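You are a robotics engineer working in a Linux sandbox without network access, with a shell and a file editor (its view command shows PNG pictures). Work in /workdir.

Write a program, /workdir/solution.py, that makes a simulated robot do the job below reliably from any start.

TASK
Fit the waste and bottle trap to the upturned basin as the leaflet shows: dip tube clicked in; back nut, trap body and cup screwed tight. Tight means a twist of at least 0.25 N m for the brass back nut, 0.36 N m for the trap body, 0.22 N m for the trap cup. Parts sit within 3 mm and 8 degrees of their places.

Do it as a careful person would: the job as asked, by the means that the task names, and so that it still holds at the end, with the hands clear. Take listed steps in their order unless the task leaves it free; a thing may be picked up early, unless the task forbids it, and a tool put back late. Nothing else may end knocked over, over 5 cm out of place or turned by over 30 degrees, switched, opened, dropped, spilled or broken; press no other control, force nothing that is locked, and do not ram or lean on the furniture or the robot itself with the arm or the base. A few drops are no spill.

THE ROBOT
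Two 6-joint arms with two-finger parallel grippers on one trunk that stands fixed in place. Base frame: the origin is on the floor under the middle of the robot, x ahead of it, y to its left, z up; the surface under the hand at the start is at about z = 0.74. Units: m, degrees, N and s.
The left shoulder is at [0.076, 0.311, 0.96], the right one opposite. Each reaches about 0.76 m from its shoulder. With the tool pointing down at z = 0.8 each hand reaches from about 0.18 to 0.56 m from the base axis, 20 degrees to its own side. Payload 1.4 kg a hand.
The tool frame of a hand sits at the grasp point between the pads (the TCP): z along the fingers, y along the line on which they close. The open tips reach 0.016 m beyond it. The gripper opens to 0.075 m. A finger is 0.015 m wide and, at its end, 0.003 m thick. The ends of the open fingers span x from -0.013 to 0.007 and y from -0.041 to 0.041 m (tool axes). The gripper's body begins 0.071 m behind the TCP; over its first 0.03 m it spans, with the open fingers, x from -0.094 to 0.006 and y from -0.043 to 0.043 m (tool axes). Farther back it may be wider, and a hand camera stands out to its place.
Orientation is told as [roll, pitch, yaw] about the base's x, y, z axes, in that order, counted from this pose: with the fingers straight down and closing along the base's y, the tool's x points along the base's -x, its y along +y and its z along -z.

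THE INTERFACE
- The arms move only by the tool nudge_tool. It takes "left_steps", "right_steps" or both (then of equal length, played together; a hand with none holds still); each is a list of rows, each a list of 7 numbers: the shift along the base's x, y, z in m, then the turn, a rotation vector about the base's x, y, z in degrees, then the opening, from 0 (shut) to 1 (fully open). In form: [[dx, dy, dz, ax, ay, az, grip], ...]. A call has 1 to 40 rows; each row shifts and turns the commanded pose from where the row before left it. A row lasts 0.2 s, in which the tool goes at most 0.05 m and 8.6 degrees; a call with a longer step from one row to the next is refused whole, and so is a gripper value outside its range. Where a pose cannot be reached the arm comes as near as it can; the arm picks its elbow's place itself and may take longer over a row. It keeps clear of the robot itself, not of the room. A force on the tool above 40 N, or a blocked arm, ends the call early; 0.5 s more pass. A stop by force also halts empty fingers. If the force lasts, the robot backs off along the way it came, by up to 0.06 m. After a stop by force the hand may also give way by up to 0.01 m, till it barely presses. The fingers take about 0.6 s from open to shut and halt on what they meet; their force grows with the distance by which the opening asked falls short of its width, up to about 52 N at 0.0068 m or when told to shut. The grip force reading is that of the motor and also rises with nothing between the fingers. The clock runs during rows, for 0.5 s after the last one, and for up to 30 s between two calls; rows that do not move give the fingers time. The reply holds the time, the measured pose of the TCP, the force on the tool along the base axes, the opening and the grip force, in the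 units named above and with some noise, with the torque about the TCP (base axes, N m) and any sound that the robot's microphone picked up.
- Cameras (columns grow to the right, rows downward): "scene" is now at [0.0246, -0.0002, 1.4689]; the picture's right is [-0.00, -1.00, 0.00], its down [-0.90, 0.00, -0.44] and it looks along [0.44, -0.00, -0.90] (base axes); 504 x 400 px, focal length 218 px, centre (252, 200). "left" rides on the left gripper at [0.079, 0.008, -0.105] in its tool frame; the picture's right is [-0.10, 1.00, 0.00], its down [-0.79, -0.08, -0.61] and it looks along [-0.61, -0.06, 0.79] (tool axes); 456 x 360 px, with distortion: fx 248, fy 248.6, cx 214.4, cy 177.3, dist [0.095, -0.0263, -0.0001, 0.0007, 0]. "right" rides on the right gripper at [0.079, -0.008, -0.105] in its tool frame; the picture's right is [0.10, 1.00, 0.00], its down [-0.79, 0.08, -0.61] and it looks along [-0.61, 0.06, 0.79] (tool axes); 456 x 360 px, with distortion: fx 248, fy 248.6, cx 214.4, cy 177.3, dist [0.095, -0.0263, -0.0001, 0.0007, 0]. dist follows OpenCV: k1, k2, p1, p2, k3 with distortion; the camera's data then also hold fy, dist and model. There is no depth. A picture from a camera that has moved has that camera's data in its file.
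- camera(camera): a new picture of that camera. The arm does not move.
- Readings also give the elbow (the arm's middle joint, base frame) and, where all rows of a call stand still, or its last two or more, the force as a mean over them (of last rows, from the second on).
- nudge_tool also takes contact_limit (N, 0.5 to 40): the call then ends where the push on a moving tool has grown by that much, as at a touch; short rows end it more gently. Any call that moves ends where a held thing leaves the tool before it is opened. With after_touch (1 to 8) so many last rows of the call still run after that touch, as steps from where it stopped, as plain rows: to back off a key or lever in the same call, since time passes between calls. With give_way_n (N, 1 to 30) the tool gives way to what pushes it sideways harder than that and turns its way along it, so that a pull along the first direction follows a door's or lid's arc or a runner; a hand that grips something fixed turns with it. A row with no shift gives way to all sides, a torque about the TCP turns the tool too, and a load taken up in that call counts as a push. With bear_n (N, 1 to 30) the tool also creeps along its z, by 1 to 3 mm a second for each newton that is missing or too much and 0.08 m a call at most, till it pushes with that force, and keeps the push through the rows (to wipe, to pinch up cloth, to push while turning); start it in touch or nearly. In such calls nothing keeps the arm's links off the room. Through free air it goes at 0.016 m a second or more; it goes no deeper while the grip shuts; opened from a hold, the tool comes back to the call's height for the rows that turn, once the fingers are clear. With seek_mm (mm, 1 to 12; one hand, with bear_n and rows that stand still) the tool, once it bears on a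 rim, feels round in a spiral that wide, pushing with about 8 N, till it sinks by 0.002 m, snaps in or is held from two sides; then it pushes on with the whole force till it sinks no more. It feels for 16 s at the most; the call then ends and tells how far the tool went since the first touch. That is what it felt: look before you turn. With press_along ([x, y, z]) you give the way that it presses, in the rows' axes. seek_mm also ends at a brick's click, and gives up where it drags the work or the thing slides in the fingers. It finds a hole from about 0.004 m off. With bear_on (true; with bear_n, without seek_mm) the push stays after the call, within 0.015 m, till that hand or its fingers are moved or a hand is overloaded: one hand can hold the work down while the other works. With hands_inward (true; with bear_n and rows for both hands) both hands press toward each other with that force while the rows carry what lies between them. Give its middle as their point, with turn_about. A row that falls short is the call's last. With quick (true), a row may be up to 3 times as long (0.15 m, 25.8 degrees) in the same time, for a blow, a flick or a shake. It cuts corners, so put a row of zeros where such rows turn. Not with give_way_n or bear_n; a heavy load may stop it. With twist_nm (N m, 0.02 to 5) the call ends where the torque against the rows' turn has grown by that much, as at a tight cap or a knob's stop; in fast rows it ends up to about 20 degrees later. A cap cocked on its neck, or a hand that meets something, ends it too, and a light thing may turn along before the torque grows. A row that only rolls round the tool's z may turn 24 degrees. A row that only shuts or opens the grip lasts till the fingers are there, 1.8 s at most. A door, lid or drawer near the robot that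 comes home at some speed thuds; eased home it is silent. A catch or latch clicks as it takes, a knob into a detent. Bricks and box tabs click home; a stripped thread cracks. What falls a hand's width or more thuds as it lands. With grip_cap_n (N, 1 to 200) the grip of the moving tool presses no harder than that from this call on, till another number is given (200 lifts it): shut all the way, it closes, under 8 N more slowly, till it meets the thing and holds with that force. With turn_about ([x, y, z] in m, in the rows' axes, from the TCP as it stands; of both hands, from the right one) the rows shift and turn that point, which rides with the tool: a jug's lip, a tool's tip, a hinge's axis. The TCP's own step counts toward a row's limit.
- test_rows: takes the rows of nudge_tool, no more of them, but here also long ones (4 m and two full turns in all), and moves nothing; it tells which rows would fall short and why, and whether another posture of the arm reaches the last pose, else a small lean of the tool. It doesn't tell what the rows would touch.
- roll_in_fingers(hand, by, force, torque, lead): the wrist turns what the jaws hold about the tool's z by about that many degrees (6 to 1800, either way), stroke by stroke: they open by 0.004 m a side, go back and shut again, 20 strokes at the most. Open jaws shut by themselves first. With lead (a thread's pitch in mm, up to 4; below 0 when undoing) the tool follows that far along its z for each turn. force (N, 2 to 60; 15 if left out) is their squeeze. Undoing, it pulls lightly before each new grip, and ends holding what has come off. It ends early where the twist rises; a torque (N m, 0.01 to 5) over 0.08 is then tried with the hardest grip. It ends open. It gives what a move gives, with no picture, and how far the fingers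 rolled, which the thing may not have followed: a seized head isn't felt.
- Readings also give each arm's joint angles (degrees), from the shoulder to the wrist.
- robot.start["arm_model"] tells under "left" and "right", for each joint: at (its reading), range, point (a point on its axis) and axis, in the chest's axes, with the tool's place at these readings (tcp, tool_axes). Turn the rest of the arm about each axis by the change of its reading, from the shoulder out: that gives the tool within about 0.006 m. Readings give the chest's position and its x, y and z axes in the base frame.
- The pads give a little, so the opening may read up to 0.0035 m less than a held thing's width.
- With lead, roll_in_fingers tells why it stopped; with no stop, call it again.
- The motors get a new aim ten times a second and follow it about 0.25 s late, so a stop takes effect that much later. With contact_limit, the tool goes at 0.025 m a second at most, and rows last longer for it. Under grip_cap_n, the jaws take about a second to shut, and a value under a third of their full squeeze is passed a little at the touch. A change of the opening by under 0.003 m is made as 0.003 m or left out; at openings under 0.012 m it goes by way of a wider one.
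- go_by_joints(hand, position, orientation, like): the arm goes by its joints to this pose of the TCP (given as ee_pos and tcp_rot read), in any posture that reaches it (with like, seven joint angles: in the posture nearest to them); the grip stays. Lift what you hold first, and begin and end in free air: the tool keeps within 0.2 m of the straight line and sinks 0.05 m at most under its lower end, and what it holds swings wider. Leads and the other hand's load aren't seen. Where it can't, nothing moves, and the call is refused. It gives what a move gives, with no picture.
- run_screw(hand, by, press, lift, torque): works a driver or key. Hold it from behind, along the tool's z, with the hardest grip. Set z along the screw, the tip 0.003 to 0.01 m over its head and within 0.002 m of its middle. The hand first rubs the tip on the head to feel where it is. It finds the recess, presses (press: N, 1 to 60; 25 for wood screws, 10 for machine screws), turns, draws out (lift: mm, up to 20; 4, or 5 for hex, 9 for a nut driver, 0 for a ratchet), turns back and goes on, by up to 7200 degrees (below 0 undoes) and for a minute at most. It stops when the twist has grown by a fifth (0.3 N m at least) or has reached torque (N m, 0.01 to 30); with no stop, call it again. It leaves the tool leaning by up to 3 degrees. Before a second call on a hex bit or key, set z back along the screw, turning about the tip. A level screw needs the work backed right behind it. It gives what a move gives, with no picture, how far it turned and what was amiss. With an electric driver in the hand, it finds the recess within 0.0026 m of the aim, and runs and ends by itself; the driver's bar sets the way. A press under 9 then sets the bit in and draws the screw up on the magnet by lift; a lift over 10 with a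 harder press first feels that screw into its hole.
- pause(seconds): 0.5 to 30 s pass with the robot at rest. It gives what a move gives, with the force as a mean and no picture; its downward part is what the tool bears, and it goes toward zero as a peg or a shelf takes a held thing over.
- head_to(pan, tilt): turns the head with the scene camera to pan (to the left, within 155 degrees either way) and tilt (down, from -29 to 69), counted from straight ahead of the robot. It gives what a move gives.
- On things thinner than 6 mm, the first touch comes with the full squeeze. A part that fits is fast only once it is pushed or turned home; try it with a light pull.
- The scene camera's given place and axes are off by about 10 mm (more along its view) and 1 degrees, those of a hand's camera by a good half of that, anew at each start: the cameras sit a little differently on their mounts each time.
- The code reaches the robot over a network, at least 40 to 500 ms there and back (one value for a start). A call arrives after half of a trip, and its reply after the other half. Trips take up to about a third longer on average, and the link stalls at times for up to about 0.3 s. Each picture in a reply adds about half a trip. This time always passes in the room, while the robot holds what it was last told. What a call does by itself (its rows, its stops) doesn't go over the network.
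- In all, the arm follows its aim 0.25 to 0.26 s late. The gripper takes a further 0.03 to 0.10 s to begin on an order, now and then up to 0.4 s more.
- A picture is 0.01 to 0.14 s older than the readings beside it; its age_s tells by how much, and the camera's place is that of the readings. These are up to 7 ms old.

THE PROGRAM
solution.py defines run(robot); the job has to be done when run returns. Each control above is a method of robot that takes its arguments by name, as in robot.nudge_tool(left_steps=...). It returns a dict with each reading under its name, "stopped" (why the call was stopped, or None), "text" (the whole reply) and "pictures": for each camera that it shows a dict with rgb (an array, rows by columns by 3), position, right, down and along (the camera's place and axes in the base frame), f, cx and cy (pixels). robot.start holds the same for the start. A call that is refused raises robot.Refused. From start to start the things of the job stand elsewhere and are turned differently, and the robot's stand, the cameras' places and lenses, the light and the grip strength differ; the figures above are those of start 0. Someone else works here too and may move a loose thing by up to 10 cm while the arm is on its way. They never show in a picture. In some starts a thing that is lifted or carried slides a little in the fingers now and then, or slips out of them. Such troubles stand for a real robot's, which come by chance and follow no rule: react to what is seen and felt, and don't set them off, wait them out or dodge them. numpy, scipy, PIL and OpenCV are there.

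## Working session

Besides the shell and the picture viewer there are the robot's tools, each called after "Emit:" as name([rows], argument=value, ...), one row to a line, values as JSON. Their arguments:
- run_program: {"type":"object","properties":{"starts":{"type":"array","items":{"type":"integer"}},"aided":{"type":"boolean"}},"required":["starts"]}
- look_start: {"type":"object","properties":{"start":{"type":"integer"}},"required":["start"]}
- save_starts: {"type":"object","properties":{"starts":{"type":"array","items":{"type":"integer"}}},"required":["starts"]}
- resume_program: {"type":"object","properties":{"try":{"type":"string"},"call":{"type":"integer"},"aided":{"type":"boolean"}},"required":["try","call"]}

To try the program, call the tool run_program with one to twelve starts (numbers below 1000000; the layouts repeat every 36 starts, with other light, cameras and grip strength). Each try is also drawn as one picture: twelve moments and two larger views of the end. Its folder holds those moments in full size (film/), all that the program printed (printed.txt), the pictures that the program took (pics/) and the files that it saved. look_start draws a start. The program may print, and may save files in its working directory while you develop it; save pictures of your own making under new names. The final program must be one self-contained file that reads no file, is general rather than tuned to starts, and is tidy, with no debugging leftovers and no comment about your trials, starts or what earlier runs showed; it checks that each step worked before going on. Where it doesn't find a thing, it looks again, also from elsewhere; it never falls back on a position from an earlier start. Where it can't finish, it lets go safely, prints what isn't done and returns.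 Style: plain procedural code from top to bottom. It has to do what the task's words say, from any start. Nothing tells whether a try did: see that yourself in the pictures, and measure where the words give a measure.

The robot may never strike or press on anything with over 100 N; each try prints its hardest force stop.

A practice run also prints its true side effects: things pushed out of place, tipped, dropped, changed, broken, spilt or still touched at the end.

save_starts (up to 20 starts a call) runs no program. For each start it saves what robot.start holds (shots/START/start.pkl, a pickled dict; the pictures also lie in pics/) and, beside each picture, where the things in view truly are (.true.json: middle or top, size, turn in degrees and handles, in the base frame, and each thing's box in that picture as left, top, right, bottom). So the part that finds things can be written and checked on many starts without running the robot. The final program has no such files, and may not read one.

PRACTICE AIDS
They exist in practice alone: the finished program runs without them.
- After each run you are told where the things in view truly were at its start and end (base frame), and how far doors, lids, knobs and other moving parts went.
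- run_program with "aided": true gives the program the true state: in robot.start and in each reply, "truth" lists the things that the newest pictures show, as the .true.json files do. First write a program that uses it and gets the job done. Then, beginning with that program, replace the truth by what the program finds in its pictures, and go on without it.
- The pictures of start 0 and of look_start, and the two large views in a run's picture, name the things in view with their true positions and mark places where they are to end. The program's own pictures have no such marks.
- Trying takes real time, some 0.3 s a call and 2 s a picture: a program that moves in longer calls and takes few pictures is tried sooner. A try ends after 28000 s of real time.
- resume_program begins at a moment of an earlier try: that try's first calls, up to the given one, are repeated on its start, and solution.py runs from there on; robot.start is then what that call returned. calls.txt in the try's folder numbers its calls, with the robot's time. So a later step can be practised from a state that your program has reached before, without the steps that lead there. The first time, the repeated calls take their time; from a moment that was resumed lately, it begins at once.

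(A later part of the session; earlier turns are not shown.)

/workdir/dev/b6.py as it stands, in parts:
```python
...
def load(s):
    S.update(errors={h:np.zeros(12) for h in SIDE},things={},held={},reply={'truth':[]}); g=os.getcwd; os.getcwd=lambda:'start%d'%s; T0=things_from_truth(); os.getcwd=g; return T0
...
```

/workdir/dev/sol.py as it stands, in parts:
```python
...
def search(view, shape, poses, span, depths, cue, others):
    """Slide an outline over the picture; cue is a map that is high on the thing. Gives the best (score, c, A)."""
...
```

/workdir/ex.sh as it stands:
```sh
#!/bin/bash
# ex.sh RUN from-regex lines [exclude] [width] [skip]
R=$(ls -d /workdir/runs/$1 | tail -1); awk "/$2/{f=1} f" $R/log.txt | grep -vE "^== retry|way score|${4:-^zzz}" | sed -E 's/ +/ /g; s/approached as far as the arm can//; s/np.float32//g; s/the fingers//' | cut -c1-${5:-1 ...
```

```bash
cd /workdir; ./ex.sh 093_start148 '== red' 95 'viewpoint|reanchor|nothing' 110; grep -h -A3 "pinched" runs/09[013]_*/log.txt | grep -E "pinched|seated" | sed -E 's/ +/ /g; s/pinched //; s/seated red [0-9]+ //; s/\[.*\] lean [0-9.]+//' | tr '\n' '|' | cut -c1-1800
```

```text
== red call 597 t1566 14:08 cpu 55
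 plan red right cost 15/3 tilt 50 hd -2
 seen 113 red 0.55 1.00 raw z 753.8 lean 0.6 [374.5 295.4 753.9] {off 2 0 0 y-115/59}
 seen 114 red 0.59 1.00 raw z 754.5 lean 0.5 [370.9 295.9 754.2] {off -2 1 1 y-115/60}
 peek 115 closed {-235 445 755 t0 y-115} foot 755.5 w 27.8 f 3.5
 peek 116 risen {-236 444 763 t0 y-114} foot 765.9 w 27.5 f 2.0
 held 117 0.37 [3.6 -1.0 2.5] tip 0.9 w 23.2 
 held 118 0.44 [1.9 0.2 -1.2] tip 18.5 w 23.2 
 stack 118 0.63 74 [0.1 2.3 0.4] raw [-0.2 2.3 0.2] lean 0.3
 held 119 0.47 [0.4 0.8 -0.4] tip 0.7 w 23.2 
 stack 119 0.45 11 [0.0 0.0 0.0] raw [-0.9 -5.4 1.5] lean 0.2
 find stack again
 stack 120 0.61 114 [-1.8 -3.2 -2.0] raw [-2.2 -3.6 -1.7] lean 0.6
 held 121 0.46 [0.2 -0.2 -0.4] tip 0.4 w 23.2 
 stack 121 0.58 15 [0.0 0.0 0.0] raw [2.6 4.4 2.4] lean 0.5
 find stack again
 stack 122 0.64 113 [-0.2 -0.2 0.5] raw [-0.6 -0.6 0.9] lean 0.3
 held 123 0.45 [-0.0 -0.6 -0.0] tip 0.2 w 23.2 
 stack 123 0.53 15 [0.0 0.0 0.0] raw [-2.7 -0.5 3.6] lean 0.4
 find stack again
 stack 124 0.59 116 [0.1 -0.4 0.2] raw [-0.0 -0.7 0.4] lean 0.1
 held 125 0.45 [0.1 0.8 -0.0] tip 0.1 w 23.2 
 stack 125 0.57 13 [0.0 0.0 0.0] raw [-3.4 -0.2 3.5] lean 0.4
 find stack again
 stack 126 0.63 113 [-0.1 0.2 0.4] raw [-0.1 0.2 0.4] lean 0.1
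 TROUBLE the waste does not stay where it is seen
 held 127 0.47 [0.3 -0.1 -0.4] tip 0.2 w 23.2 
 held 128 0.50 [0.0 -0.2 -0.0] tip 0.2 w 23.2 
 stack 128 0.32 6 [0.0 0.0 0.0] raw [-0.4 2.0 2.0] lean 0.4
 find stack again
 stack 129 0.62 113 [-0.3 -0.2 -0.1] raw [-0.4 -0.4 0.1] lean 0.2
 held 130 0.46 [0.0 0.3 -0.0] tip 0.3 w 23.2 
 stack 130 0.60 11 [0.0 0.0 0.0] raw [-0.5 2.1 2.2] lean 0.3
 find stack again
 stack 131 0.63 113 [-0.1 0.1 0.2] raw [-0.1 0.0 0.2] lean 0.1
 held 132 0.46 [0.0 -0.2 -0.0] tip 0.1 w 23.2 
 stack 132 0.52 12 [0.0 0.0 0.0] raw [-0.4 1.9 1.9] lean 0.3
 find stack again
 stack 133 0.66 113 [0.0 0.1 0.1] raw [0.1 0.2 -0.0] lean 0.2
 held 134 0.43 [0.1 0.7 0.0] tip 0.3 w 23.2 
 stack 134 0.55 9 [0.0 0.0 0.0] raw [-3.6 -0.8 3.0] lean 0.3
 find stack again
 stack 135 0.61 112 [-0.2 -0.3 -0.2] raw [-0.4 -0.4 -0.0] lean 0.1
 held 136 0.48 [-0.0 -0.4 0.0] tip 0.1 w 23.2 
 stack 136 0.53 9 [0.0 0.0 0.0] raw [2.6 4.9 1.2] lean 0.5
 find stack again
 stack 137 0.57 113 [0.1 -0.1 -0.0] raw [0.3 0.1 -0.3] lean 0.4
 TROUBLE the waste does not stay where it is seen
 held 138 0.49 [0.0 -0.1 -0.0] tip 0.2 w 23.2 
 held 139 0.45 [-0.0 -0.1 -0.0] tip 0.2 w 23.2 
 stack 139 0.54 9 [0.0 0.0 0.0] raw [-0.6 2.4 2.4] lean 0.4
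 find stack again
 stack 140 0.59 113 [0.0 0.1 0.3] raw [-0.3 -0.3 0.8] lean 0.2
 held 141 0.46 [0.0 0.2 0.0] tip 0.1 w 23.2 
 stack 141 0.56 9 [0.0 0.0 0.0] raw [-3.8 -0.7 2.9] lean 0.2
 find stack again
 stack 142 0.64 112 [0.0 -0.0 0.0] raw [-0.2 -0.2 0.3] lean 0.1
 held 143 0.47 [0.0 -0.1 -0.0] tip 0.0 w 23.2 
 stack 143 0.46 7 [0.0 0.0 0.0] raw [-3.9 -0.7 2.9] lean 0.3
 find stack again
 stack 144 0.63 112 [0.0 -0.0 -0.0] raw [0.1 0.0 -0.1] lean 0.1
 held 145 0.45 [0.0 0.2 -0.0] tip 0.3 w 23.2 
 stack 145 0.57 8 [0.0 0.0 0.0] raw [-3.7 -0.6 3.0] lean 0.3
 find stack again
 stack 146 0.62 113 [-0.1 0.2 0.1] raw [0.0 0.4 -0.1] lean 0.2
 held 147 0.44 [0.0 -0.1 0.0] tip 0.1 w 23.2 
 stack 147 0.52 8 [0.0 0.0 0.0] raw [-0.6 2.0 1.9] lean 0.3
 find stack again
 stack 148 0.60 112 [-0.1 -0.2 -0.1] raw [-0.1 -0.1 -0.2] lean 0.1
 TROUBLE the waste does not stay where it is seen
 held 149 0.47 [0.0 0.0 -0.0] tip 0.3 w 23.2 
 held 150 0.46 [0.0 -0.1 -0.0] tip 0.3 w 23.2 
 stack 150 0.51 8 [0.0 0.0 0.0] raw [-0.4 2.0 1.8] lean 0.4
 find stack again
 stack 151 0.61 112 [0.0 -0.1 -0.0] raw [0.1 0.0 -0.2] lean 0.1
 held 152 0.44 [0.0 0.2 -0.0] tip 0.2 w 23.2 
 stack 152 0.52 8 [0.0 0.0 0.0] raw [-3.7 -0.7 3.0] lean 0.3
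 find stack again
 stack 153 0.63 113 [0.1 0.1 0.1] raw [0.4 0.4 -0.2] lean 0.1
 held 154 0.44 [0.0 -0.3 0.0] tip 0.1 w 23.2 
 stack 154 0.33 7 [0.0 0.0 0.0] raw [-0.7 2.1 1.8] lean 0.4
 find stack again
 stack 155 0.64 113 [-0.1 -0.1 -0.1] raw [0.0 0.1 -0.3] lean 0.2
 held 156 0.46 [0.0 0.3 -0.0] tip 0.4 w 23.2 
 stack 156 0.50 12 [0.0 0.0 0.0] raw [2.4 4.9 1.0] lean 0.5
 find stack again
 stack 157 0.56 113 [0.3 -0.4 -0.1] raw [0.3 -0.4 -0.2] lean 0.3
 held 158 0.46 [-0.0 -0.1 -0.0] tip 0.1 w 23.2 
 stack 158 0.62 12 [0.0 0.0 0.0] raw [-3.7 -0.1 3.2] lean 0.4
 find stack again
 stack 159 0.63 113 [-0.0 0.3 0.2] raw [-0.0 0.4 0.2] lean 0.2
 TROUBLE the waste does not stay where it is seen
 held 160 0.46 [0.0 -0.1 -0.0] tip 0.2 w 23.2 
 aside 1132
 find again red [441.5 -300.5 758.9] [580.0 -270.5 976.9] [370.9 295.9 754.2]
 40.8| 40.9| True 0.60  {0 0 870 t0 y-59} | 40.9| 41.1| True 0.54  {1 0 870 t0 y-113} | 40.9| 40.7| True 0.65  {0 0 870 t0 y-127} | 40.6| 40.6| True 0.59  {0 0 870 t0 y-15} | 41.0| 41.0| True 0.60  {0 0 870 t0 y-47} | 41.2| 41.2| True 0.68  {0 1 870 t0 y-19} | 41.1| 40.9| True 0.65  {0 1 870 t0 y-22} | 40.9| 40.9| True 0.71  {-1 0 870 t0 y166} | 40.4| 41.1| True 0.65  {0 1 870 t0 y-17} | 41.1| 41.1| True 0.59  {0 0 870 t0 y162} | 40.5| 40.8| True 0.60  {0 0 870 t0 y-114} | 40.9| 40.9| True 0.67  {0 0 870 t0 y-30} | 41.0| 41.3| True 0.59  {0 0 870 t0 y174} | 40.7| 40.7| True 0.64  {0 0 870 t0 y164} | 40.6| 40.6| True 0.64  {0 0 870 t0 y-8} | 40.7| 40.9| True 0.59  {0 0 870 t0 y159} | 41.1| 41.1| True 0.56  {0 0 870 t0 y-178} | 41.0| 40.9| True 0.64  {1 0 870 t0 y165} | 41.2| 41.2| False 0.03  {-55 -18 811 t180 y43} None| 41.2| 41.2| True 0.67  {0 0 870 t180 y10} | 40.5| 40.5| True 0.59  {0 0 870 t0 y168} | 41.2| 41.2| True 0.64  {0 -1 870 t0 y165} | 40.9|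 40.9| True 0.58  {0 1 870 t0 y172} | 40.9| 40.9| True 0.59  {0 0 870 t0 y117} | 41.0| 41.0| True 0.54  {0 -1 870 t0 y161} | 41.0| 41.0| False 0.11  {61 3 811 t180 y-89} None| 40.5| 40.5| True 0.62  {0 0 870 t180 y-75} | 41.0| 41.0| False 0.14  {29 25 830 t90 y-71} None| 40.9| 40.9| True 0.67  {0 0 870 t0 y171} | 40.6| 41.0| True 0.70  {0 0 870 t0 y-114} | 41.2| 41.2| True 0.67  {0 0 870 t0 y-26} | 40.8| 40.8| True 0.62  {0 0 870 t0 y168} | 41.2| 41.2| True 0.53  {0 1 870 t0 y177} |
```

```bash
cd /workdir; ./ex.sh 093_start148 'aside 1132' 45 'viewpoint|reanchor|nothing' 110; grep viewpoint runs/093_start148/log.txt | tail -2; python3 dev/show.py 093_start148 4 0.7 0 117 118 119 120 121 162 163 164
```

```text
 aside 1132
 find again red [441.5 -300.5 758.9] [580.0 -270.5 976.9] [370.9 295.9 754.2]
 seen 161 red 0.76 1.00 raw z 736.5 lean 0.9 [435.9 -295.1 739.4] {off -8 2 -0 y-174/0}
 plan red right cost 18/13 tilt 35 hd -1
 seen 162 red 0.75 1.00 raw z 738.9 lean 0.8 [436.0 -297.8 739.3] {off -8 -1 -0 y-174/0}
 seen 163 red 0.65 1.00 raw z 737.5 lean 0.9 [434.4 -297.8 738.1] {off -10 -1 -1 y-174/0}
 held 164 0.00 [0.0 0.0 0.0] tip 0.0 w 24.9 unseen
 TROUBLE the red slipped out of 
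 find again red [435.0 -298.1 790.2] [434.4 -297.8 738.1] [434.4 -297.8 738.1]
 seen 165 red 0.80 1.00 raw z 735.8 lean 1.3 [446.2 -296.5 739.3] {off -8 1 -0 y-177/0}
 plan red right cost 18/14 tilt 35 hd 20
 seen 166 red 0.73 1.00 raw z 740.0 lean 1.1 [446.6 -299.9 740.0] {off -7 -2 0 y-177/20}
 seen 167 red 0.67 1.00 raw z 738.3 lean 0.9 [445.1 -298.6 738.7] {off -9 -1 -1 y-177/20}
 !! c776 stopped in row 4 (right hand): the held thing left the tool
 held 168 0.00 [0.0 0.0 0.0] tip 0.0 w 22.0 unseen
 TROUBLE the red slipped out of 
 find again red [446.9 -296.6 759.9] [445.1 -298.6 738.7] [445.1 -298.6 738.7]
 seen 169 red 0.78 1.00 raw z 736.7 lean 0.9 [447.6 -294.9 739.5] {off -8 0 -0 y176/0}
 plan red right cost 18/13 tilt 35 hd -21
 seen 170 red 0.71 1.00 raw z 738.6 lean 1.1 [447.9 -296.6 739.1] {off -8 -2 -0 y176/-19}
 seen 171 red 0.60 1.00 raw z 738.3 lean 0.5 [446.2 -296.4 738.8] {off -10 -1 -1 y176/-19}
 held 172 0.00 [0.0 0.0 0.0] tip 0.0 w 22.9 unseen
 TROUBLE the red slipped out of 
 find again red [447.4 -294.8 792.0] [446.2 -296.4 738.8] [446.2 -296.4 738.8]
 seen 173 red 0.74 1.00 raw z 736.3 lean 1.1 [459.2 -301.6 739.4] {off -9 -1 -0 y171/0}
 plan red right cost 18/14 tilt 35 hd 40
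 seen 174 red 0.67 1.00 raw z 741.3 lean 1.2 [460.4 -302.4 740.7] {off -8 -1 1 y171/39}
 seen 175 red 0.63 1.00 raw z 739.9 lean 0.9 [458.6 -301.2 739.8] {off -9 -0 0 y171/39}
 held 176 0.00 [0.0 0.0 0.0] tip 0.0 w 20.6 unseen
 TROUBLE the red slipped out of 
EXC InterruptedError('too many troubles') fit_part:2446 dev_stop:2549
```

View /workdir/dev/z.png

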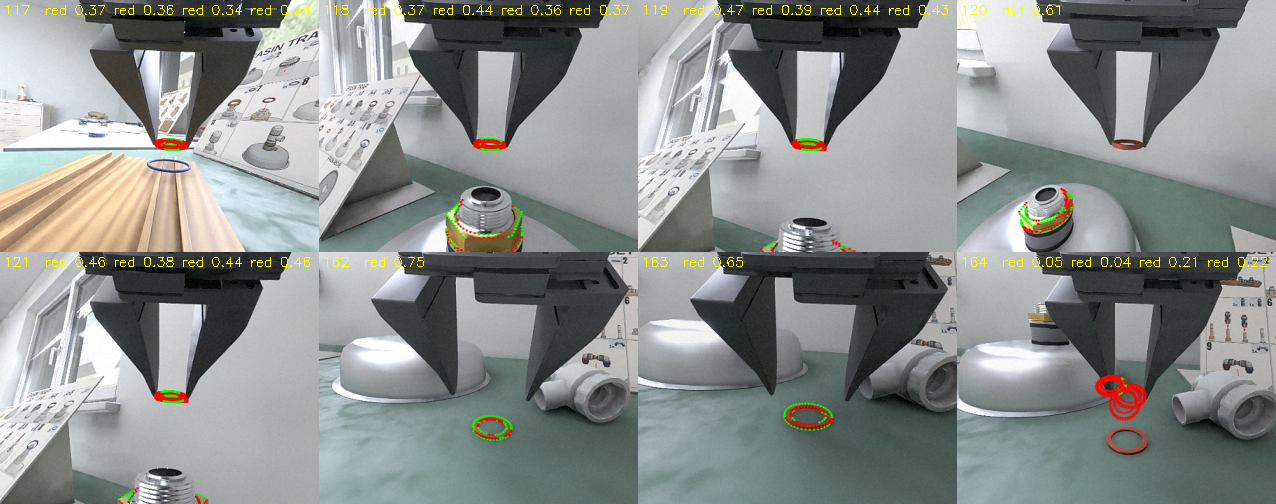

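```bash
cd /workdir; cat > dev/j3.py <<'EOF'
import sys,glob,re,numpy as np
key=sys.argv[1]
rows=[]
for R in sorted(glob.glob('/workdir/runs/0[7-9]*')+glob.glob('/workdir/runs/1*')):
    try: L=open(R+'/log.txt').read().split('\n')
    except: continue
    plan=None; last=None
    for i,l in enumerate(L):
        m=re.match(r' plan (?:first |second )?%s (\w+) cost \S+ tilt (-?\d+) hd (-?\d+)(.*)'%key,l)
        if m: plan=(m[1],int(m[2]),int(m[3])); last=None; continue
        if l.startswith(' plan'): plan=None
        m=re.match(r'\s*seen \d+ (?:first |second )?%s .*lean (\S+) \[(\S+) (\S+) (\S+)\]'%key,l)
        if m and plan: last=[float(x) for x in m.groups()]
        m=re.match(r'\s*held \d+ (\S+) \[(\S+) (\S+) (\S+)\] tip (\S+) w (\S+) ?(\w*)',l)
        if m and plan and last:
            if last[3]<746 and last[0]<10:
                nxt=' '.join(L[i+1:i+3]); ok='slipped' not in nxt and 'aside' not in nxt
                rows.append((plan[1],'%s:%s%s'%(R.split('/')[-1].replace('_start','/'),'ok(%s,%s)'%(m[2],m[4]) if ok else 'LOST' if 'slipped' in nxt else 'loose(%s,%s)'%(m[2],m[4]),''))) 
            plan=None
for t in sorted(set(r[0] for r in rows)): print(t,*[r[1] for r in rows if r[0]==t])
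EOF
for k in red blue rubber white; do echo "== $k"; python3 dev/j3.py $k | cut -c1-700; done
```

```text
== red
15 090/40:ok(-0.4,0.0) 091/114:ok(1.4,0.9)
20 082/22:ok(2.1,1.2)
25 084/2:ok(-0.0,-1.0) 093/146:ok(0.3,-0.2)
30 082/22:LOST
35 090/40:LOST 090/40:ok(1.7,1.0) 093/148:LOST 093/148:LOST 093/148:LOST 093/148:LOST
== blue
25 093/138:ok(2.4,0.1)
30 090/64:ok(0.2,0.6)
35 091/110:ok(1.8,0.5) 091/110:ok(0.7,0.4)
45 072/4:ok(0.3,-1.0) 090/59:ok(0.8,-0.3)
== rubber
15 088/34:ok(0.0,-0.4)
35 072/4:ok(-1.1,-1.0) 072/4:ok(-1.3,-0.5) 090/40:ok(-0.5,0.2) 091/112:ok(-1.3,-0.4)
40 073/4:ok(-0.3,-1.2) 084/4:ok(-0.1,-0.6) 088/4:ok(-1.0,-1.4) 090/40:ok(-1.4,-1.4) 093/148:loose(1.9,0.8) 093/148:ok(0.9,-0.6)
== white
35 072/4:ok(-0.7,-0.7) 090/40:ok(0.5,-1.0) 091/112:ok(-0.5,0.1)
40 073/4:ok(-0.7,-0.4) 084/4:ok(0.1,0.8) 088/4:ok(-1.0,-0.1) 088/4:ok(0.0,-0.8) 093/148:ok(-0.5,-0.0)
```

```bash
cd /workdir; grep -hE "spy [0-9]+ red " runs/0[5-9]*/log.txt | sed -E 's/ +spy [0-9]+ red //; s/ y-?[0-9]+//; s/ foot.*//' | tr '\n' ' ' | cut -c1-900; echo; for r in 090 091 093; do for R in runs/${r}_*; do grep -B4 -A2 -m1 pinched $R/log.txt | grep -E "truly" | tail -1 | sed -E 's/ +truly //; s/ y-?[0-9]+//' | tr '\n' ' ';  grep -m1 "plan red" $R/log.txt | sed -E 's/.*tilt (-?[0-9]+).*/T\1/' | tr '\n' ' '; grep -m1 "seated red" $R/log.txt | cut -d' ' -f5 | cut -c1 | tr '\n' '|'; done; done
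```

```text
{-4 1 872 t5} {-2 0 872 t4} {0 -1 871 t2} {3 0 872 t5} {8 -3 871 t12} {5 -5 872 t9} {-1 1 871 t3} {-1 0 871 t1} {1 1 871 t1} {-3 -4 872 t8} {3 0 872 t4} {-2 0 872 t4} {4 0 872 t6} 

{1 -1 880 t2} T35 T|{1 -3 881 t2} T25 T|{-1 -3 878 t2} T50 T|{5 -1 881 t3} T30 T|{-2 -1 876 t1} T15 T|{1 -2 884 t5} T30 T|{1 -1 881 t0} T15 T|{-1 -1 881 t2} T15 T|T15 {1 -3 880 t2} T35 T|{0 -3 879 t1} T20 T|{1 -1 875 t1} T35 T|{0 -1 878 t1} T25 T|{-2 3 882 t3} T15 T|{-3 -3 882 t2} T20 T|{2 -1 879 t1} T15 T|{1 -2 879 t1} T25 T|{1 -1 878 t0} T15 T|{1 -3 881 t1} T20 T|{-1 -3 879 t1} T25 F|{-1 0 879 t2} T15 T|{4 0 882 t1} T15 T|{0 -1 878 t1} T15 T|{2 -4 882 t3} T20 T|{1 -1 881 t2} T15 T|{2 -2 876 t1} T30 F|{4 1 879 t2} T15 F|{3 -1 879 t1} T15 T|{-2 -2 876 t2} T30 T|T50 {0 -1 880 t2} T20 T|{2 0 882 t1} T15 T|{2 0 881 t3} T25 T|
```

```bash
cd /workdir; sed -n '/^def colour_fits/,/^def note_axis/p' src/s4_find.py; sed -n '/^def ways_to_fall/,/^def ways_to_hang/p' src/s4_find.py
```

```text
def colour_fits(view, name, fit):
    """Whether the pixels that a fit covers have the part's colour."""
    core = (shadow(view, fit['shape'], fit['c'], fit['A']) > 0) & (view['free'] > 0)
    if core.sum() < 30:
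        return False
    around = (cv2.dilate(core.astype(np.uint8), np.ones((15, 15))) > core) & (view['free'] > 0)
    tan, light = [np.median(v[core]) - np.median(v[around]) for v in (view['warm'] - view['cool'], view['light'])]
    fit['dbg2'] = tan, light  # dev
    grey = np.median((view['warm'] - view['cool'])[core]) - view['neutral'] < 0.25
    return dict(nut=tan > 0.3, rubber=light < -0.1, white=light > -0.05, blue=tan < -0.2, red=True).get(name, grey)


def believable(view, name, fit):
    """A part in shade takes on the table's green: a very good outline makes up for that."""
    agrees = fit['agreement'] > min(0.55, 1.65 - 2 * fit['match']) if name in ('tube', 'body', 'cup') else fit['agreement'] > 0.55
    return fit['match'] > 0.3 and agrees and fit['seen'] > 25 and colour_fits(view, name, fit)


def level_at(place):
    """The height at which a thing rests there: on the table, or on the rails of the board."""
    c, A = S['board']
    return np.where((abs((place - c) @ A)[..., :2] < BOARD).all(-1), RAIL_TOP, TABLE)


def on_rails(c):
    return level_at(c) == RAIL_TOP and abs(c[2] - RAIL_TOP) < 0.007


def note_place(view, key, fit):
    """Take a fit as the place of a resting part, and learn about the arm from it."""
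    name, c, A = kind(key), fit['c'], fit['A']
    label, trust = f'{key} {S["visit"]}', fit['match'] + 0.3
    S['match'][key] = max(fit['match'], S['match'].get(key, 0))
    if is_perched(name, c, A):
        S['things'][key] = c, A
    elif is_lying(name, A):
        middle = learn(view, label, middle_of(name, c, A), TABLE + AXIS_HEIGHT[name], trust)
        A = placed(view)['R'] @ view['R'].T @ A
        S['things'][key] = laid_flat(name, middle - A[:, 2] * HEIGHT[name] / 2, A)
    else:
        up = np.sign(A[2, 2])
        c = learn(view, label, c, level_at(c) + HEIGHT[name] * (up < 0), trust, A[:, 2])
        S['things'][key] = c, yawed(yaw_of(placed(view)['R'] @ view['R'].T @ A[:, 0])) * [1, up, up]
    say('  seen', view['n'], key, '%.2f %.2f' % (fit['match'], fit['agreement']), 'raw z %.1f lean %.1f' % (fit['c'][2] * 1e3, lean_of(fit['A'][:, 2])), mm(c), true_off(key))  # dev


def move_board(shift, Y=np.eye(3), but=None):
    middle, axes = S['board']
    for key, (c, A) in S['things'].items():
        if key in ON_BOARD and key != but and level_at(c) == RAIL_TOP:
            S['things'][key] = middle + shift + Y @ (c - middle), Y @ A
    S['board'] = middle + shift, Y @ axes


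def sight(view, key, span):
    """Find a resting part again, near its last place and about as it was turned."""
    name, (c, A) = kind(key), S['things'][key]
    view = read_table(view) if name in LOOSE else view
    middle, turns = middle_of(name, c, A), (0, -15, 15) if SYMMETRY[name] or is_lying(name, A) else (0,)
    poses = [helix(c, A, middle, degrees, 0) for degrees in turns]
    fit = locate(view, name, poses, span, (0.015, 4, span / 2), stack())
    doubts = [poses] if span < 0.03 and fit['match'] < 0.55 else []
    if name in THREAD_START and S['trail'][key] and not is_lying(name, A) and min(fit['match'], fit['agreement'] - 0.35) < 0.55:
        doubts.append([overturned(name, c1, A1 @ yawed(spin)) for c1, A1 in poses for spin in (0, 30)[:1 + (name == 'nut')]])
    for others in doubts:
        wide = locate(view, name, others, 0.03, (0.015, 4, 0.015), stack())
        fit = wide if wide['match'] + wide['agreement'] > fit['match'] + fit['agreement'] + 0.08 else fit
    if not believable(view, name, fit):
        say('  NOT seen', view['n'], key, '%.2f %.2f' % (fit['match'], fit['agreement']), fit.get('dbg2'), true_off(key))  # dev
        return False
    note_place(view, key, fit)
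    shift = at_height(S['things'][key][0] - c, 0)
    if key in ON_BOARD and level_at(c) == RAIL_TOP and np.linalg.norm(shift) < 0.03:
        move_board(shift, but=key)
    return True


def recognise(view, choices, span, others=()):
    """Which of these parts, each with a group of possible poses, is in the picture. Notes where it is."""
    found, table = [], read_table(view)
    for key, poses in choices:
        name = kind(key)
        seen = table if name in LOOSE else view
        fit = locate(seen, name, poses, span, (0.02, 6, 0.014), others)
        if is_perched(name, fit['c'], fit['A']):
            spins = [(fit['c'], fit['A'] @ yawed(spin)) for spin in range(0, SYMMETRY[name] or 1, 15)]
            fit = locate(seen, name, spins, 0.008, (0.01, 6, 0.006), others)
        c, A, match = fit['c'], fit['A'], fit['match']
        middle, leaning = middle_of(name, c, A), is_leaning(name, A)
        rivals = [k for k in S['things'] if kind(k) in HEIGHT and (k not in S['fitted'] or kind(k) == name) and
                  np.linalg.norm((middle - middle_of(kind(k), *S['things'][k])) * [1, 1, 3 * (k not in LOOSE or k in S['fitted'])]) < 0.03]
        known = any(k in S['fitted'] or S['match'].get(k, 1) > match - 0.15 for k in rivals)
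        known |= (leaning or match < 0.6) and sum(apart(c, place) < 0.015 for place in S['mirages']) > 1
        sure = not is_perched(name, c, A) or match > 0.42 and is_borne(name, c, A)
        sure &= on_grid(S['edge'], middle + [0.01, 0, 0]) > 0 and (match > 0.55 or on_grid(S['clutter'][1][0], middle) > 0.02)
        say('    group %.2f %.2f' % (match, fit['agreement']), mm(c), 'lean %.0f' % angle_between(A[:, 2], UP), sure, known) if DEV['quiet'] == 'print' else None  # dev
        if believable(seen, name, fit) and sure and not known:
            found.append((match + fit['agreement'] - 0.12 * leaning, key, fit, rivals))
    say('  nothing', view['n'], 'at', mm(poses[0][0]), '%.2f %.2f' % (fit['match'], fit['agreement']), known) if not found else None  # dev
    if found:
        _, key, fit, rivals = max(found, key=lambda f: f[0])
        for rival in rivals:  # it was taken for another part, on worse grounds
            del S['things'][rival]
        note_place(view, key, fit)
    return bool(found)


def view_of(place, reach):
    for hand in nearer_hands(place):
        view = look_at(hand, place, reach)
        if view:
            return view


def on_axis(z):
    """The point of the waste's axis at this height, allowing for how high the waste was last seen to be."""
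    return S['things']['waste'][0] + UP * np.asarray(z - WASTE_TOP)[..., None]


def stack(but=None):
    """The shapes of the waste and of what is fitted on it."""
    return [(SHAPE[kind(key)], *S['things'][key]) for key in ['waste', *S['fitted']] if key != but]


def set_axis(c):
    """The waste is here, and with it the basin and all that is fitted."""
    shift = c - S['things']['waste'][0]
    for key in ['basin', 'waste', *S['fitted']]:
        S['things'][key] = S['things'][key][0] + shift, S['things'][key][1]


def note_axis(view, point, level, trust, normal=None):
def ways_to_fall(name, place):
    """Groups of poses in which a part may have come to rest at this place and height: any side up, or leaning."""
    yaws, tipped = range(0, 360, 15), lambda degrees: turn([0, np.radians(degrees), 0])
    groups = [[yawed(yaw) for yaw in range(0, SYMMETRY[name] or 1, 20)]]
    if name in THREAD_START:
        groups.append([A @ tipped(180) for A in groups[0]])
    if name in DROOP:
        groups.append([lying_at(name, place, yaw, side)[1] for yaw in yaws for side in (1, -1)[:1 + (name == 'body')]])
    if name == 'body':
        groups.append([yawed(yaw) @ tipped(lean) for yaw in yaws for lean in (35, 157)])
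    elif name not in DROOP:
        spins = dict(nut=(0, 30), collar=(0, 90, 180, 270)).get(name, (0,))
        groups.append([yawed(yaw) @ tipped(lean) @ yawed(spin) for lean, step in ((18, 60), (36, 36), (54, 30), (75, 24))
                       for yaw in range(0, 360, step) for spin in spins])
    middles = [[(place - A[:, 2] * HEIGHT[name] / 2, A) for A in group] for group in groups]
    return [[(c + UP * (place[2] - part_points(name, c, A)[:, 2].min()), A) for c, A in group] for group in middles]


def ways_to_hang(key):
```

```bash
cd /workdir; cat > dev/j4.py <<'EOF'
import sys,glob,pickle,re,numpy as np
for R in sorted(sum([glob.glob('/workdir/runs/'+a) for a in sys.argv[1:]],[])):
    out=[]; last=None; first=None
    for f in sorted(glob.glob(R+'/v*.pkl')):
        d=pickle.load(open(f,'rb')); st=d['state']
        T={t['name']:t for t in d['truth'] or []}
        if 'washer board' not in T: continue
        t=T['washer board']; cur=np.r_[np.array(t['centre'][:2])*1e3,t['yaw']]
        if last is not None and (np.hypot(*(cur-last)[:2])>4 or abs(cur[2]-last[2])>2): out.append('v%s(%d fitted,%s):%.0f,%.0f,%.0fdeg'%(f[-7:-4],len(st['fitted']),'/'.join(v[0] for v in st['held'].values()),*(cur-last)))
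        last=cur
    print(R.split('/')[-1].replace('_start','/'),*out)
EOF
python3 dev/j4.py '093_*' '091_*' '090_*' | grep " "; ./ex.sh 093_start153 '== blue' 26 'viewpoint|nothing' 110
```

```text
090/40 v118(5 fitted,red):1,-11,-8deg v119(5 fitted,red):-23,-19,-3deg
090/42 v078(5 fitted,red):2,3,-5deg v090(5 fitted,):4,-1,0deg
090/53 v084(5 fitted,red):-16,-454,209deg v116(5 fitted,):-4,-3,8deg v142(5 fitted,):-3,-4,4deg v149(5 fitted,):-6,19,8deg v152(5 fitted,):-3,5,2deg
090/59 v156(8 fitted,blue):5,1,0deg
091/110 v084(5 fitted,red):-4,-4,-1deg v094(5 fitted,red):3,-47,37deg v100(5 fitted,red):3,-2,3deg v162(8 fitted,blue):-8,-6,-9deg
091/114 v087(5 fitted,red):-6,-4,5deg
091/124 v137(8 fitted,blue):5,-2,-2deg
093/134 v104(5 fitted,red):-2,-3,3deg v132(5 fitted,red):-4,-3,2deg v133(5 fitted,red):-10,-8,8deg
093/138 v166(8 fitted,blue):20,3,7deg v172(8 fitted,blue):1,3,-4deg
093/146 v076(5 fitted,red):-1,-5,5deg
093/153 v139(8 fitted,blue):23,-16,26deg
== blue call 682 t1598 14:09 cpu 63
 plan blue left cost 1/1 tilt 20 hd 50
 seen 125 blue 0.91 1.00 raw z 752.6 lean 1.1 [436.1 441.1 753.2] {off 2 3 -1 y-111/70}
 seen 126 blue 0.94 1.00 raw z 752.7 lean 0.9 [436.7 440.8 753.2] {off 3 3 -1 y-111/70}
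 peek 127 closed {12 351 756 t0 y-112} foot 751.9 w 36.4 f 0.7
 held 128 0.00 [0.0 0.0 0.0] tip 0.0 w 36.2 unseen
 TROUBLE the blue slipped out of 
 find again blue [437.4 442.8 802.1] [436.7 440.8 753.2] [436.7 440.8 753.2]
board [374.4 394.8 740.0] 69 0.06
 seen 130 blue 0.95 1.00 raw z 752.5 lean 0.5 [440.0 440.5 753.8] {off 2 3 -0 y-110/0}
 plan blue left cost 10/4 tilt 40 hd 50
 seen 131 blue 0.95 1.00 raw z 753.3 lean 1.1 [441.4 440.5 753.6] {off 3 2 -0 y-110/70}
 seen 132 blue 0.96 1.00 raw z 753.0 lean 1.0 [440.8 443.2 753.5] {off 3 5 -0 y-110/70}
 peek 133 closed {15 351 756 t0 y-110} foot 752.5 w 35.4 f 1.4
 held 134 0.00 [0.0 0.0 0.0] tip 0.0 w 35.2 unseen
 TROUBLE the blue slipped out of 
 find again blue [442.5 444.0 802.8] [440.8 443.2 753.5] [440.8 443.2 753.5]
board [374.5 395.0 740.0] 69 0.06
 seen 136 blue 0.96 1.00 raw z 753.0 lean 0.8 [442.7 441.0 753.8] {off 4 3 -0 y-114/0}
 plan blue left cost 16/15 tilt 20 hd 100
 seen 137 blue 0.93 1.00 raw z 753.0 lean 0.7 [441.9 439.7 753.5] {off 3 2 -1 y-114/120}
 seen 138 blue 0.90 1.00 raw z 753.2 lean 0.6 [442.7 440.1 753.5] {off 4 2 -0 y-114/120}
 bad width 0.0412
 peek 139 closed {15 353 756 t0 y-108} foot 752.3 w 35.6 f 10.1
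 !! c745 stopped in row 4 (left hand): the held thing left the tool
 held 140 0.87 [0.9 -0.1 0.9] tip 2.1 w 34.2 
```

```bash
cd /workdir; cat dev/i4.py | head -40; cd dev; python3 i4.py blue | tail -50 | cut -c1-150
```

```text
import re,glob,sys,numpy as np
name=sys.argv[1]; rows=[]
for f in sorted(glob.glob('/workdir/runs/0[89]*/log.txt')):
    run=f.split('/')[-2]
    if run[:3]<'081': continue
    L=open(f).read().split('\n')
    for i,l in enumerate(L):
        m=re.match(r' plan %s (\w+) cost (\d+)/(\d+) tilt (-?\d+) hd (-?\d+)'%name,l)
        if not m: continue
        seg=[]
        for x in L[i+1:i+14]:
            if x.startswith(' plan') or x.startswith('=='): break
            seg.append(x)
        seen=[re.search(r'\[.* ([\d.]+)\] \{off (-?\d+) (-?\d+) (-?\d+) y(-?\d+)/(-?\d+)',x) for x in seg if ' seen ' in x and 'NOT' not in x]
        if len(seen)<2 or not seen[-1]: continue
        s=seen[-1]; z=float(s.group(1))
        if z<748 or z>760: continue
        held=[x for x in seg if x.startswith('  held')]
        rel=(int(s.group(6))-int(s.group(5))+90)%180-90
        res='miss' if not held else 'LOST' if 'unseen' in held[0] else 'ok'
        h=re.search(r'\[(.*)\] tip ([\d.]+) w ([\d.]+)',held[0]) if held else None
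        rows.append((run,abs(rel),int(m.group(4)),z,int(s.group(4)),sum('rails' in x for x in seg),res,h.group(3) if h else '', any('TROUBLE' in x for x in seg)))
print(len(rows),'ok',sum(r[6]=='ok' for r in rows))
for lo,hi in((0,15),(15,35),(35,60),(60,91)):
    r=[x for x in rows if lo<=x[1]<hi]; print('rel',lo,hi,len(r),'ok',sum(x[6]=='ok' for x in r),'rails',sum(x[5]>0 for x in r))
for lo,hi in((-60,10),(10,22),(22,36),(36,70)):
    r=[x for x in rows if lo<=x[2]<hi]; print('tilt',lo,hi,len(r),'ok',sum(x[6]=='ok' for x in r))
for lo,hi in((-9,-1),(-1,0),(0,1),(1,9)):
    r=[x for x in rows if lo<=x[4]<hi]; print('dz',lo,hi,len(r),'ok',sum(x[6]=='ok' for x in r))
print(' | '.join('%s r%d t%d z%.0f dz%d rl%d %s %s'%r[:8] for r in rows if r[6]!='ok' or r[5] or name=='red' and float(r[7])>25.5).replace('_start','_'))
92 ok 64
rel 0 15 73 ok 52 rails 0
rel 15 35 4 ok 3 rails 0
rel 35 60 5 ok 3 rails 0
rel 60 91 10 ok 6 rails 0
tilt -60 10 1 ok 1
tilt 10 22 35 ok 26
tilt 22 36 42 ok 30
tilt 36 70 14 ok 7
dz -9 -1 9 ok 8
dz -1 0 43 ok 27
dz 0 1 33 ok 25
dz 1 9 7 ok 4
081_11 r4 t20 z753 dz-1 rl0 LOST 35.5 | 081_20 r3 t20 z752 dz-1 rl0 LOST 35.2 | 081_20 r87 t25 z753 dz-1 rl0 LOST 34.8 | 081_20 r34 t30 z754 dz0 rl0 L
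```

```bash
cd /workdir; cat > dev/j5.py <<'EOF'
import re,glob,sys,numpy as np
name=sys.argv[1]; out=[]
for f in sorted(glob.glob('/workdir/runs/0[89]*/log.txt')+glob.glob('/workdir/runs/1*/log.txt')):
    run=f.split('/')[-2]
    if run[:3]<sys.argv[2]: continue
    L=open(f).read().split('\n'); res=[]
    for i,l in enumerate(L):
        m=re.match(r' plan %s (\w+) cost (\d+)/(\d+) tilt (-?\d+) hd (-?\d+)'%name,l)
        if not m: continue
        seg=[]
        for x in L[i+1:i+18]:
            if x.startswith(' plan') or x.startswith('=='): break
            seg.append(x)
        held=[j for j,x in enumerate(seg) if x.startswith('  held')]
        if not held: continue
        h=re.search(r'\[(.*)\] tip ([\d.]+) w ([\d.]+)',seg[held[0]])
        left=any('left the tool' in x for x in seg[:held[0]])
        res.append(('L' if 'unseen' in seg[held[0]] else 'ok')+('!' if left else '')+h[3])
    slips=sum('slipped' in l and name not in l for l in L)
    if res: out.append('%s s%d %s'%(run.replace('_start','/'),slips,' '.join(res)))
print(' | '.join(out))
EOF
python3 dev/j5.py blue 088; echo;  python3 dev/j5.py red 091
```

```text
088/0 s1 ok35.5 ok58.5 | 088/22 s0 L37.1 ok35.3 | 088/34 s1 ok36.2 | 088/44 s0 ok35.2 | 088/45 s0 ok35.1 | 088/48 s2 ok36.2 ok35.0 ok58.6 | 088/49 s1 ok34.3 | 088/57 s2 ok35.3 ok58.5 | 088/63 s0 L36.1 ok35.6 | 088/67 s0 ok35.3 | 088/71 s0 ok36.0 | 090/37 s1 L35.0 L34.0 ok33.4 | 090/41 s1 ok35.4 | 090/42 s2 ok36.2 | 090/43 s0 L35.4 ok35.4 | 090/46 s0 ok36.4 | 090/47 s0 L35.3 L34.4 ok34.7 | 090/59 s0 L35.8 ok34.0 ok33.1 | 090/64 s0 ok35.5 ok36.3 ok58.8 | 091/110 s5 ok36.3 L33.9 ok!33.3 ok32.7 ok33.9 ok58.5 | 091/111 s0 L35.7 ok33.6 | 091/114 s1 ok35.4 | 091/122 s0 ok35.9 | 091/123 s0 L35.4 ok35.7 | 091/124 s0 L36.2 ok33.8 | 091/125 s1 ok35.2 |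 091/126 s0 ok34.5 | 091/128 s0 ok34.7 | 091/132 s0 ok35.2 | 093/133 s0 ok35.3 | 093/134 s7 L35.3 ok34.7 | 093/137 s1 ok35.3 ok58.5 ok58.1 | 093/138 s1 ok35.4 L!35.1 ok!33.8 ok32.7 ok58.6 | 093/141 s2 ok35.4 | 093/146 s1 L35.5 L35.0 ok34.6 ok58.6 | 093/152 s1 L34.7 ok34.2 | 093/153 s1 L36.2 L35.2 ok!34.2 | 093/163 s0 ok34.4

091/110 s3 L24.9 L!22.8 L22.2 ok!29.1 L20.1 ok21.0 | 091/111 s1 ok23.1 | 091/114 s0 L22.1 ok22.7 ok!28.9 ok21.9 | 091/122 s0 ok22.9 | 091/123 s1 ok23.2 | 091/124 s1 ok23.2 | 091/125 s1 ok24.1 | 091/126 s0 ok23.5 | 091/127 s1 ok23.2 ok23.9 | 091/128 s0 ok23.3 | 091/132 s0 ok23.4 | 093/133 s0 ok23.4 | 093/134 s3 L23.8 L22.4 L21.3 L21.8 ok!29.1 ok21.8 | 093/137 s3 ok23.6 | 093/138 s3 ok23.2 L24.0 ok23.0 | 093/140 s0 ok24.0 | 093/141 s1 L23.9 ok!21.7 | 093/146 s3 L24.5 ok23.5 ok22.3 | 093/148 s0 ok23.2 L24.9 L!22.0 L22.9 L20.6 | 093/152 s1 L22.7 ok23.2 | 093/153 s3 ok24.4 | 093/163 s0 ok23.2
```

```bash
cd /workdir; cp -r src src_bak18; grep -E "^== (retry )?tube" runs/093_start163/log.txt runs/093_start134/log.txt | head -12; grep -lE "seek" runs/*/solution.py | head; cat build.py; cat dev/t6.py | head -30
```

```text
runs/093_start163/log.txt:== tube call 638 t1519 14:08 cpu 56
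runs/093_start163/log.txt:== retry tube call 765 t1843 14:12 cpu 69
runs/093_start163/log.txt:== retry tube call 894 t2201 14:17 cpu 79
runs/093_start163/log.txt:== retry tube call 1019 t2539 14:22 cpu 88
runs/093_start163/log.txt:== retry tube call 1126 t2814 14:26 cpu 96
runs/093_start163/log.txt:== retry tube call 1239 t3085 14:28 cpu 106
runs/093_start163/log.txt:== retry tube call 1371 t3450 14:34 cpu 115
runs/093_start134/log.txt:== tube call 895 t2144 14:13 cpu 113
runs/093_start134/log.txt:== retry tube call 1026 t2501 14:18 cpu 125
runs/093_start134/log.txt:== retry tube call 1171 t2924 14:24 cpu 145
runs/093_start134/log.txt:== retry tube call 1182 t2954 14:25 cpu 146
runs/093_start134/log.txt:== retry tube call 1203 t3030 14:26 cpu 148
runs/042_start35/solution.py
import sys,glob,re
def text(final,tail=None):
    fs=sorted(glob.glob('/workdir/src/s[0-9]*.py')); t='\n\n'.join(open(f).read() for f in fs)
    if final: return ''.join(l for l in t.splitlines(True) if not l.rstrip().endswith('# dev'))
    return t+'\n\n'+open('/workdir/src/devtools.py').read()+('\n\n'+open(tail).read() if tail else '')
if __name__=='__main__':
    a=sys.argv[1:]
    open('/workdir/solution.py','w').write(text(a==['final'],a[0] if a and a!=['final'] else None))
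    open('/workdir/dev/sol.py','w').write(text(False))
def run(robot):
    import traceback
    try:
        begin(robot); survey(); DEV.update(most=2); fit_part('first rubber'); say('smoke ok')
    except Exception as e: say('EXC',where(e))
```

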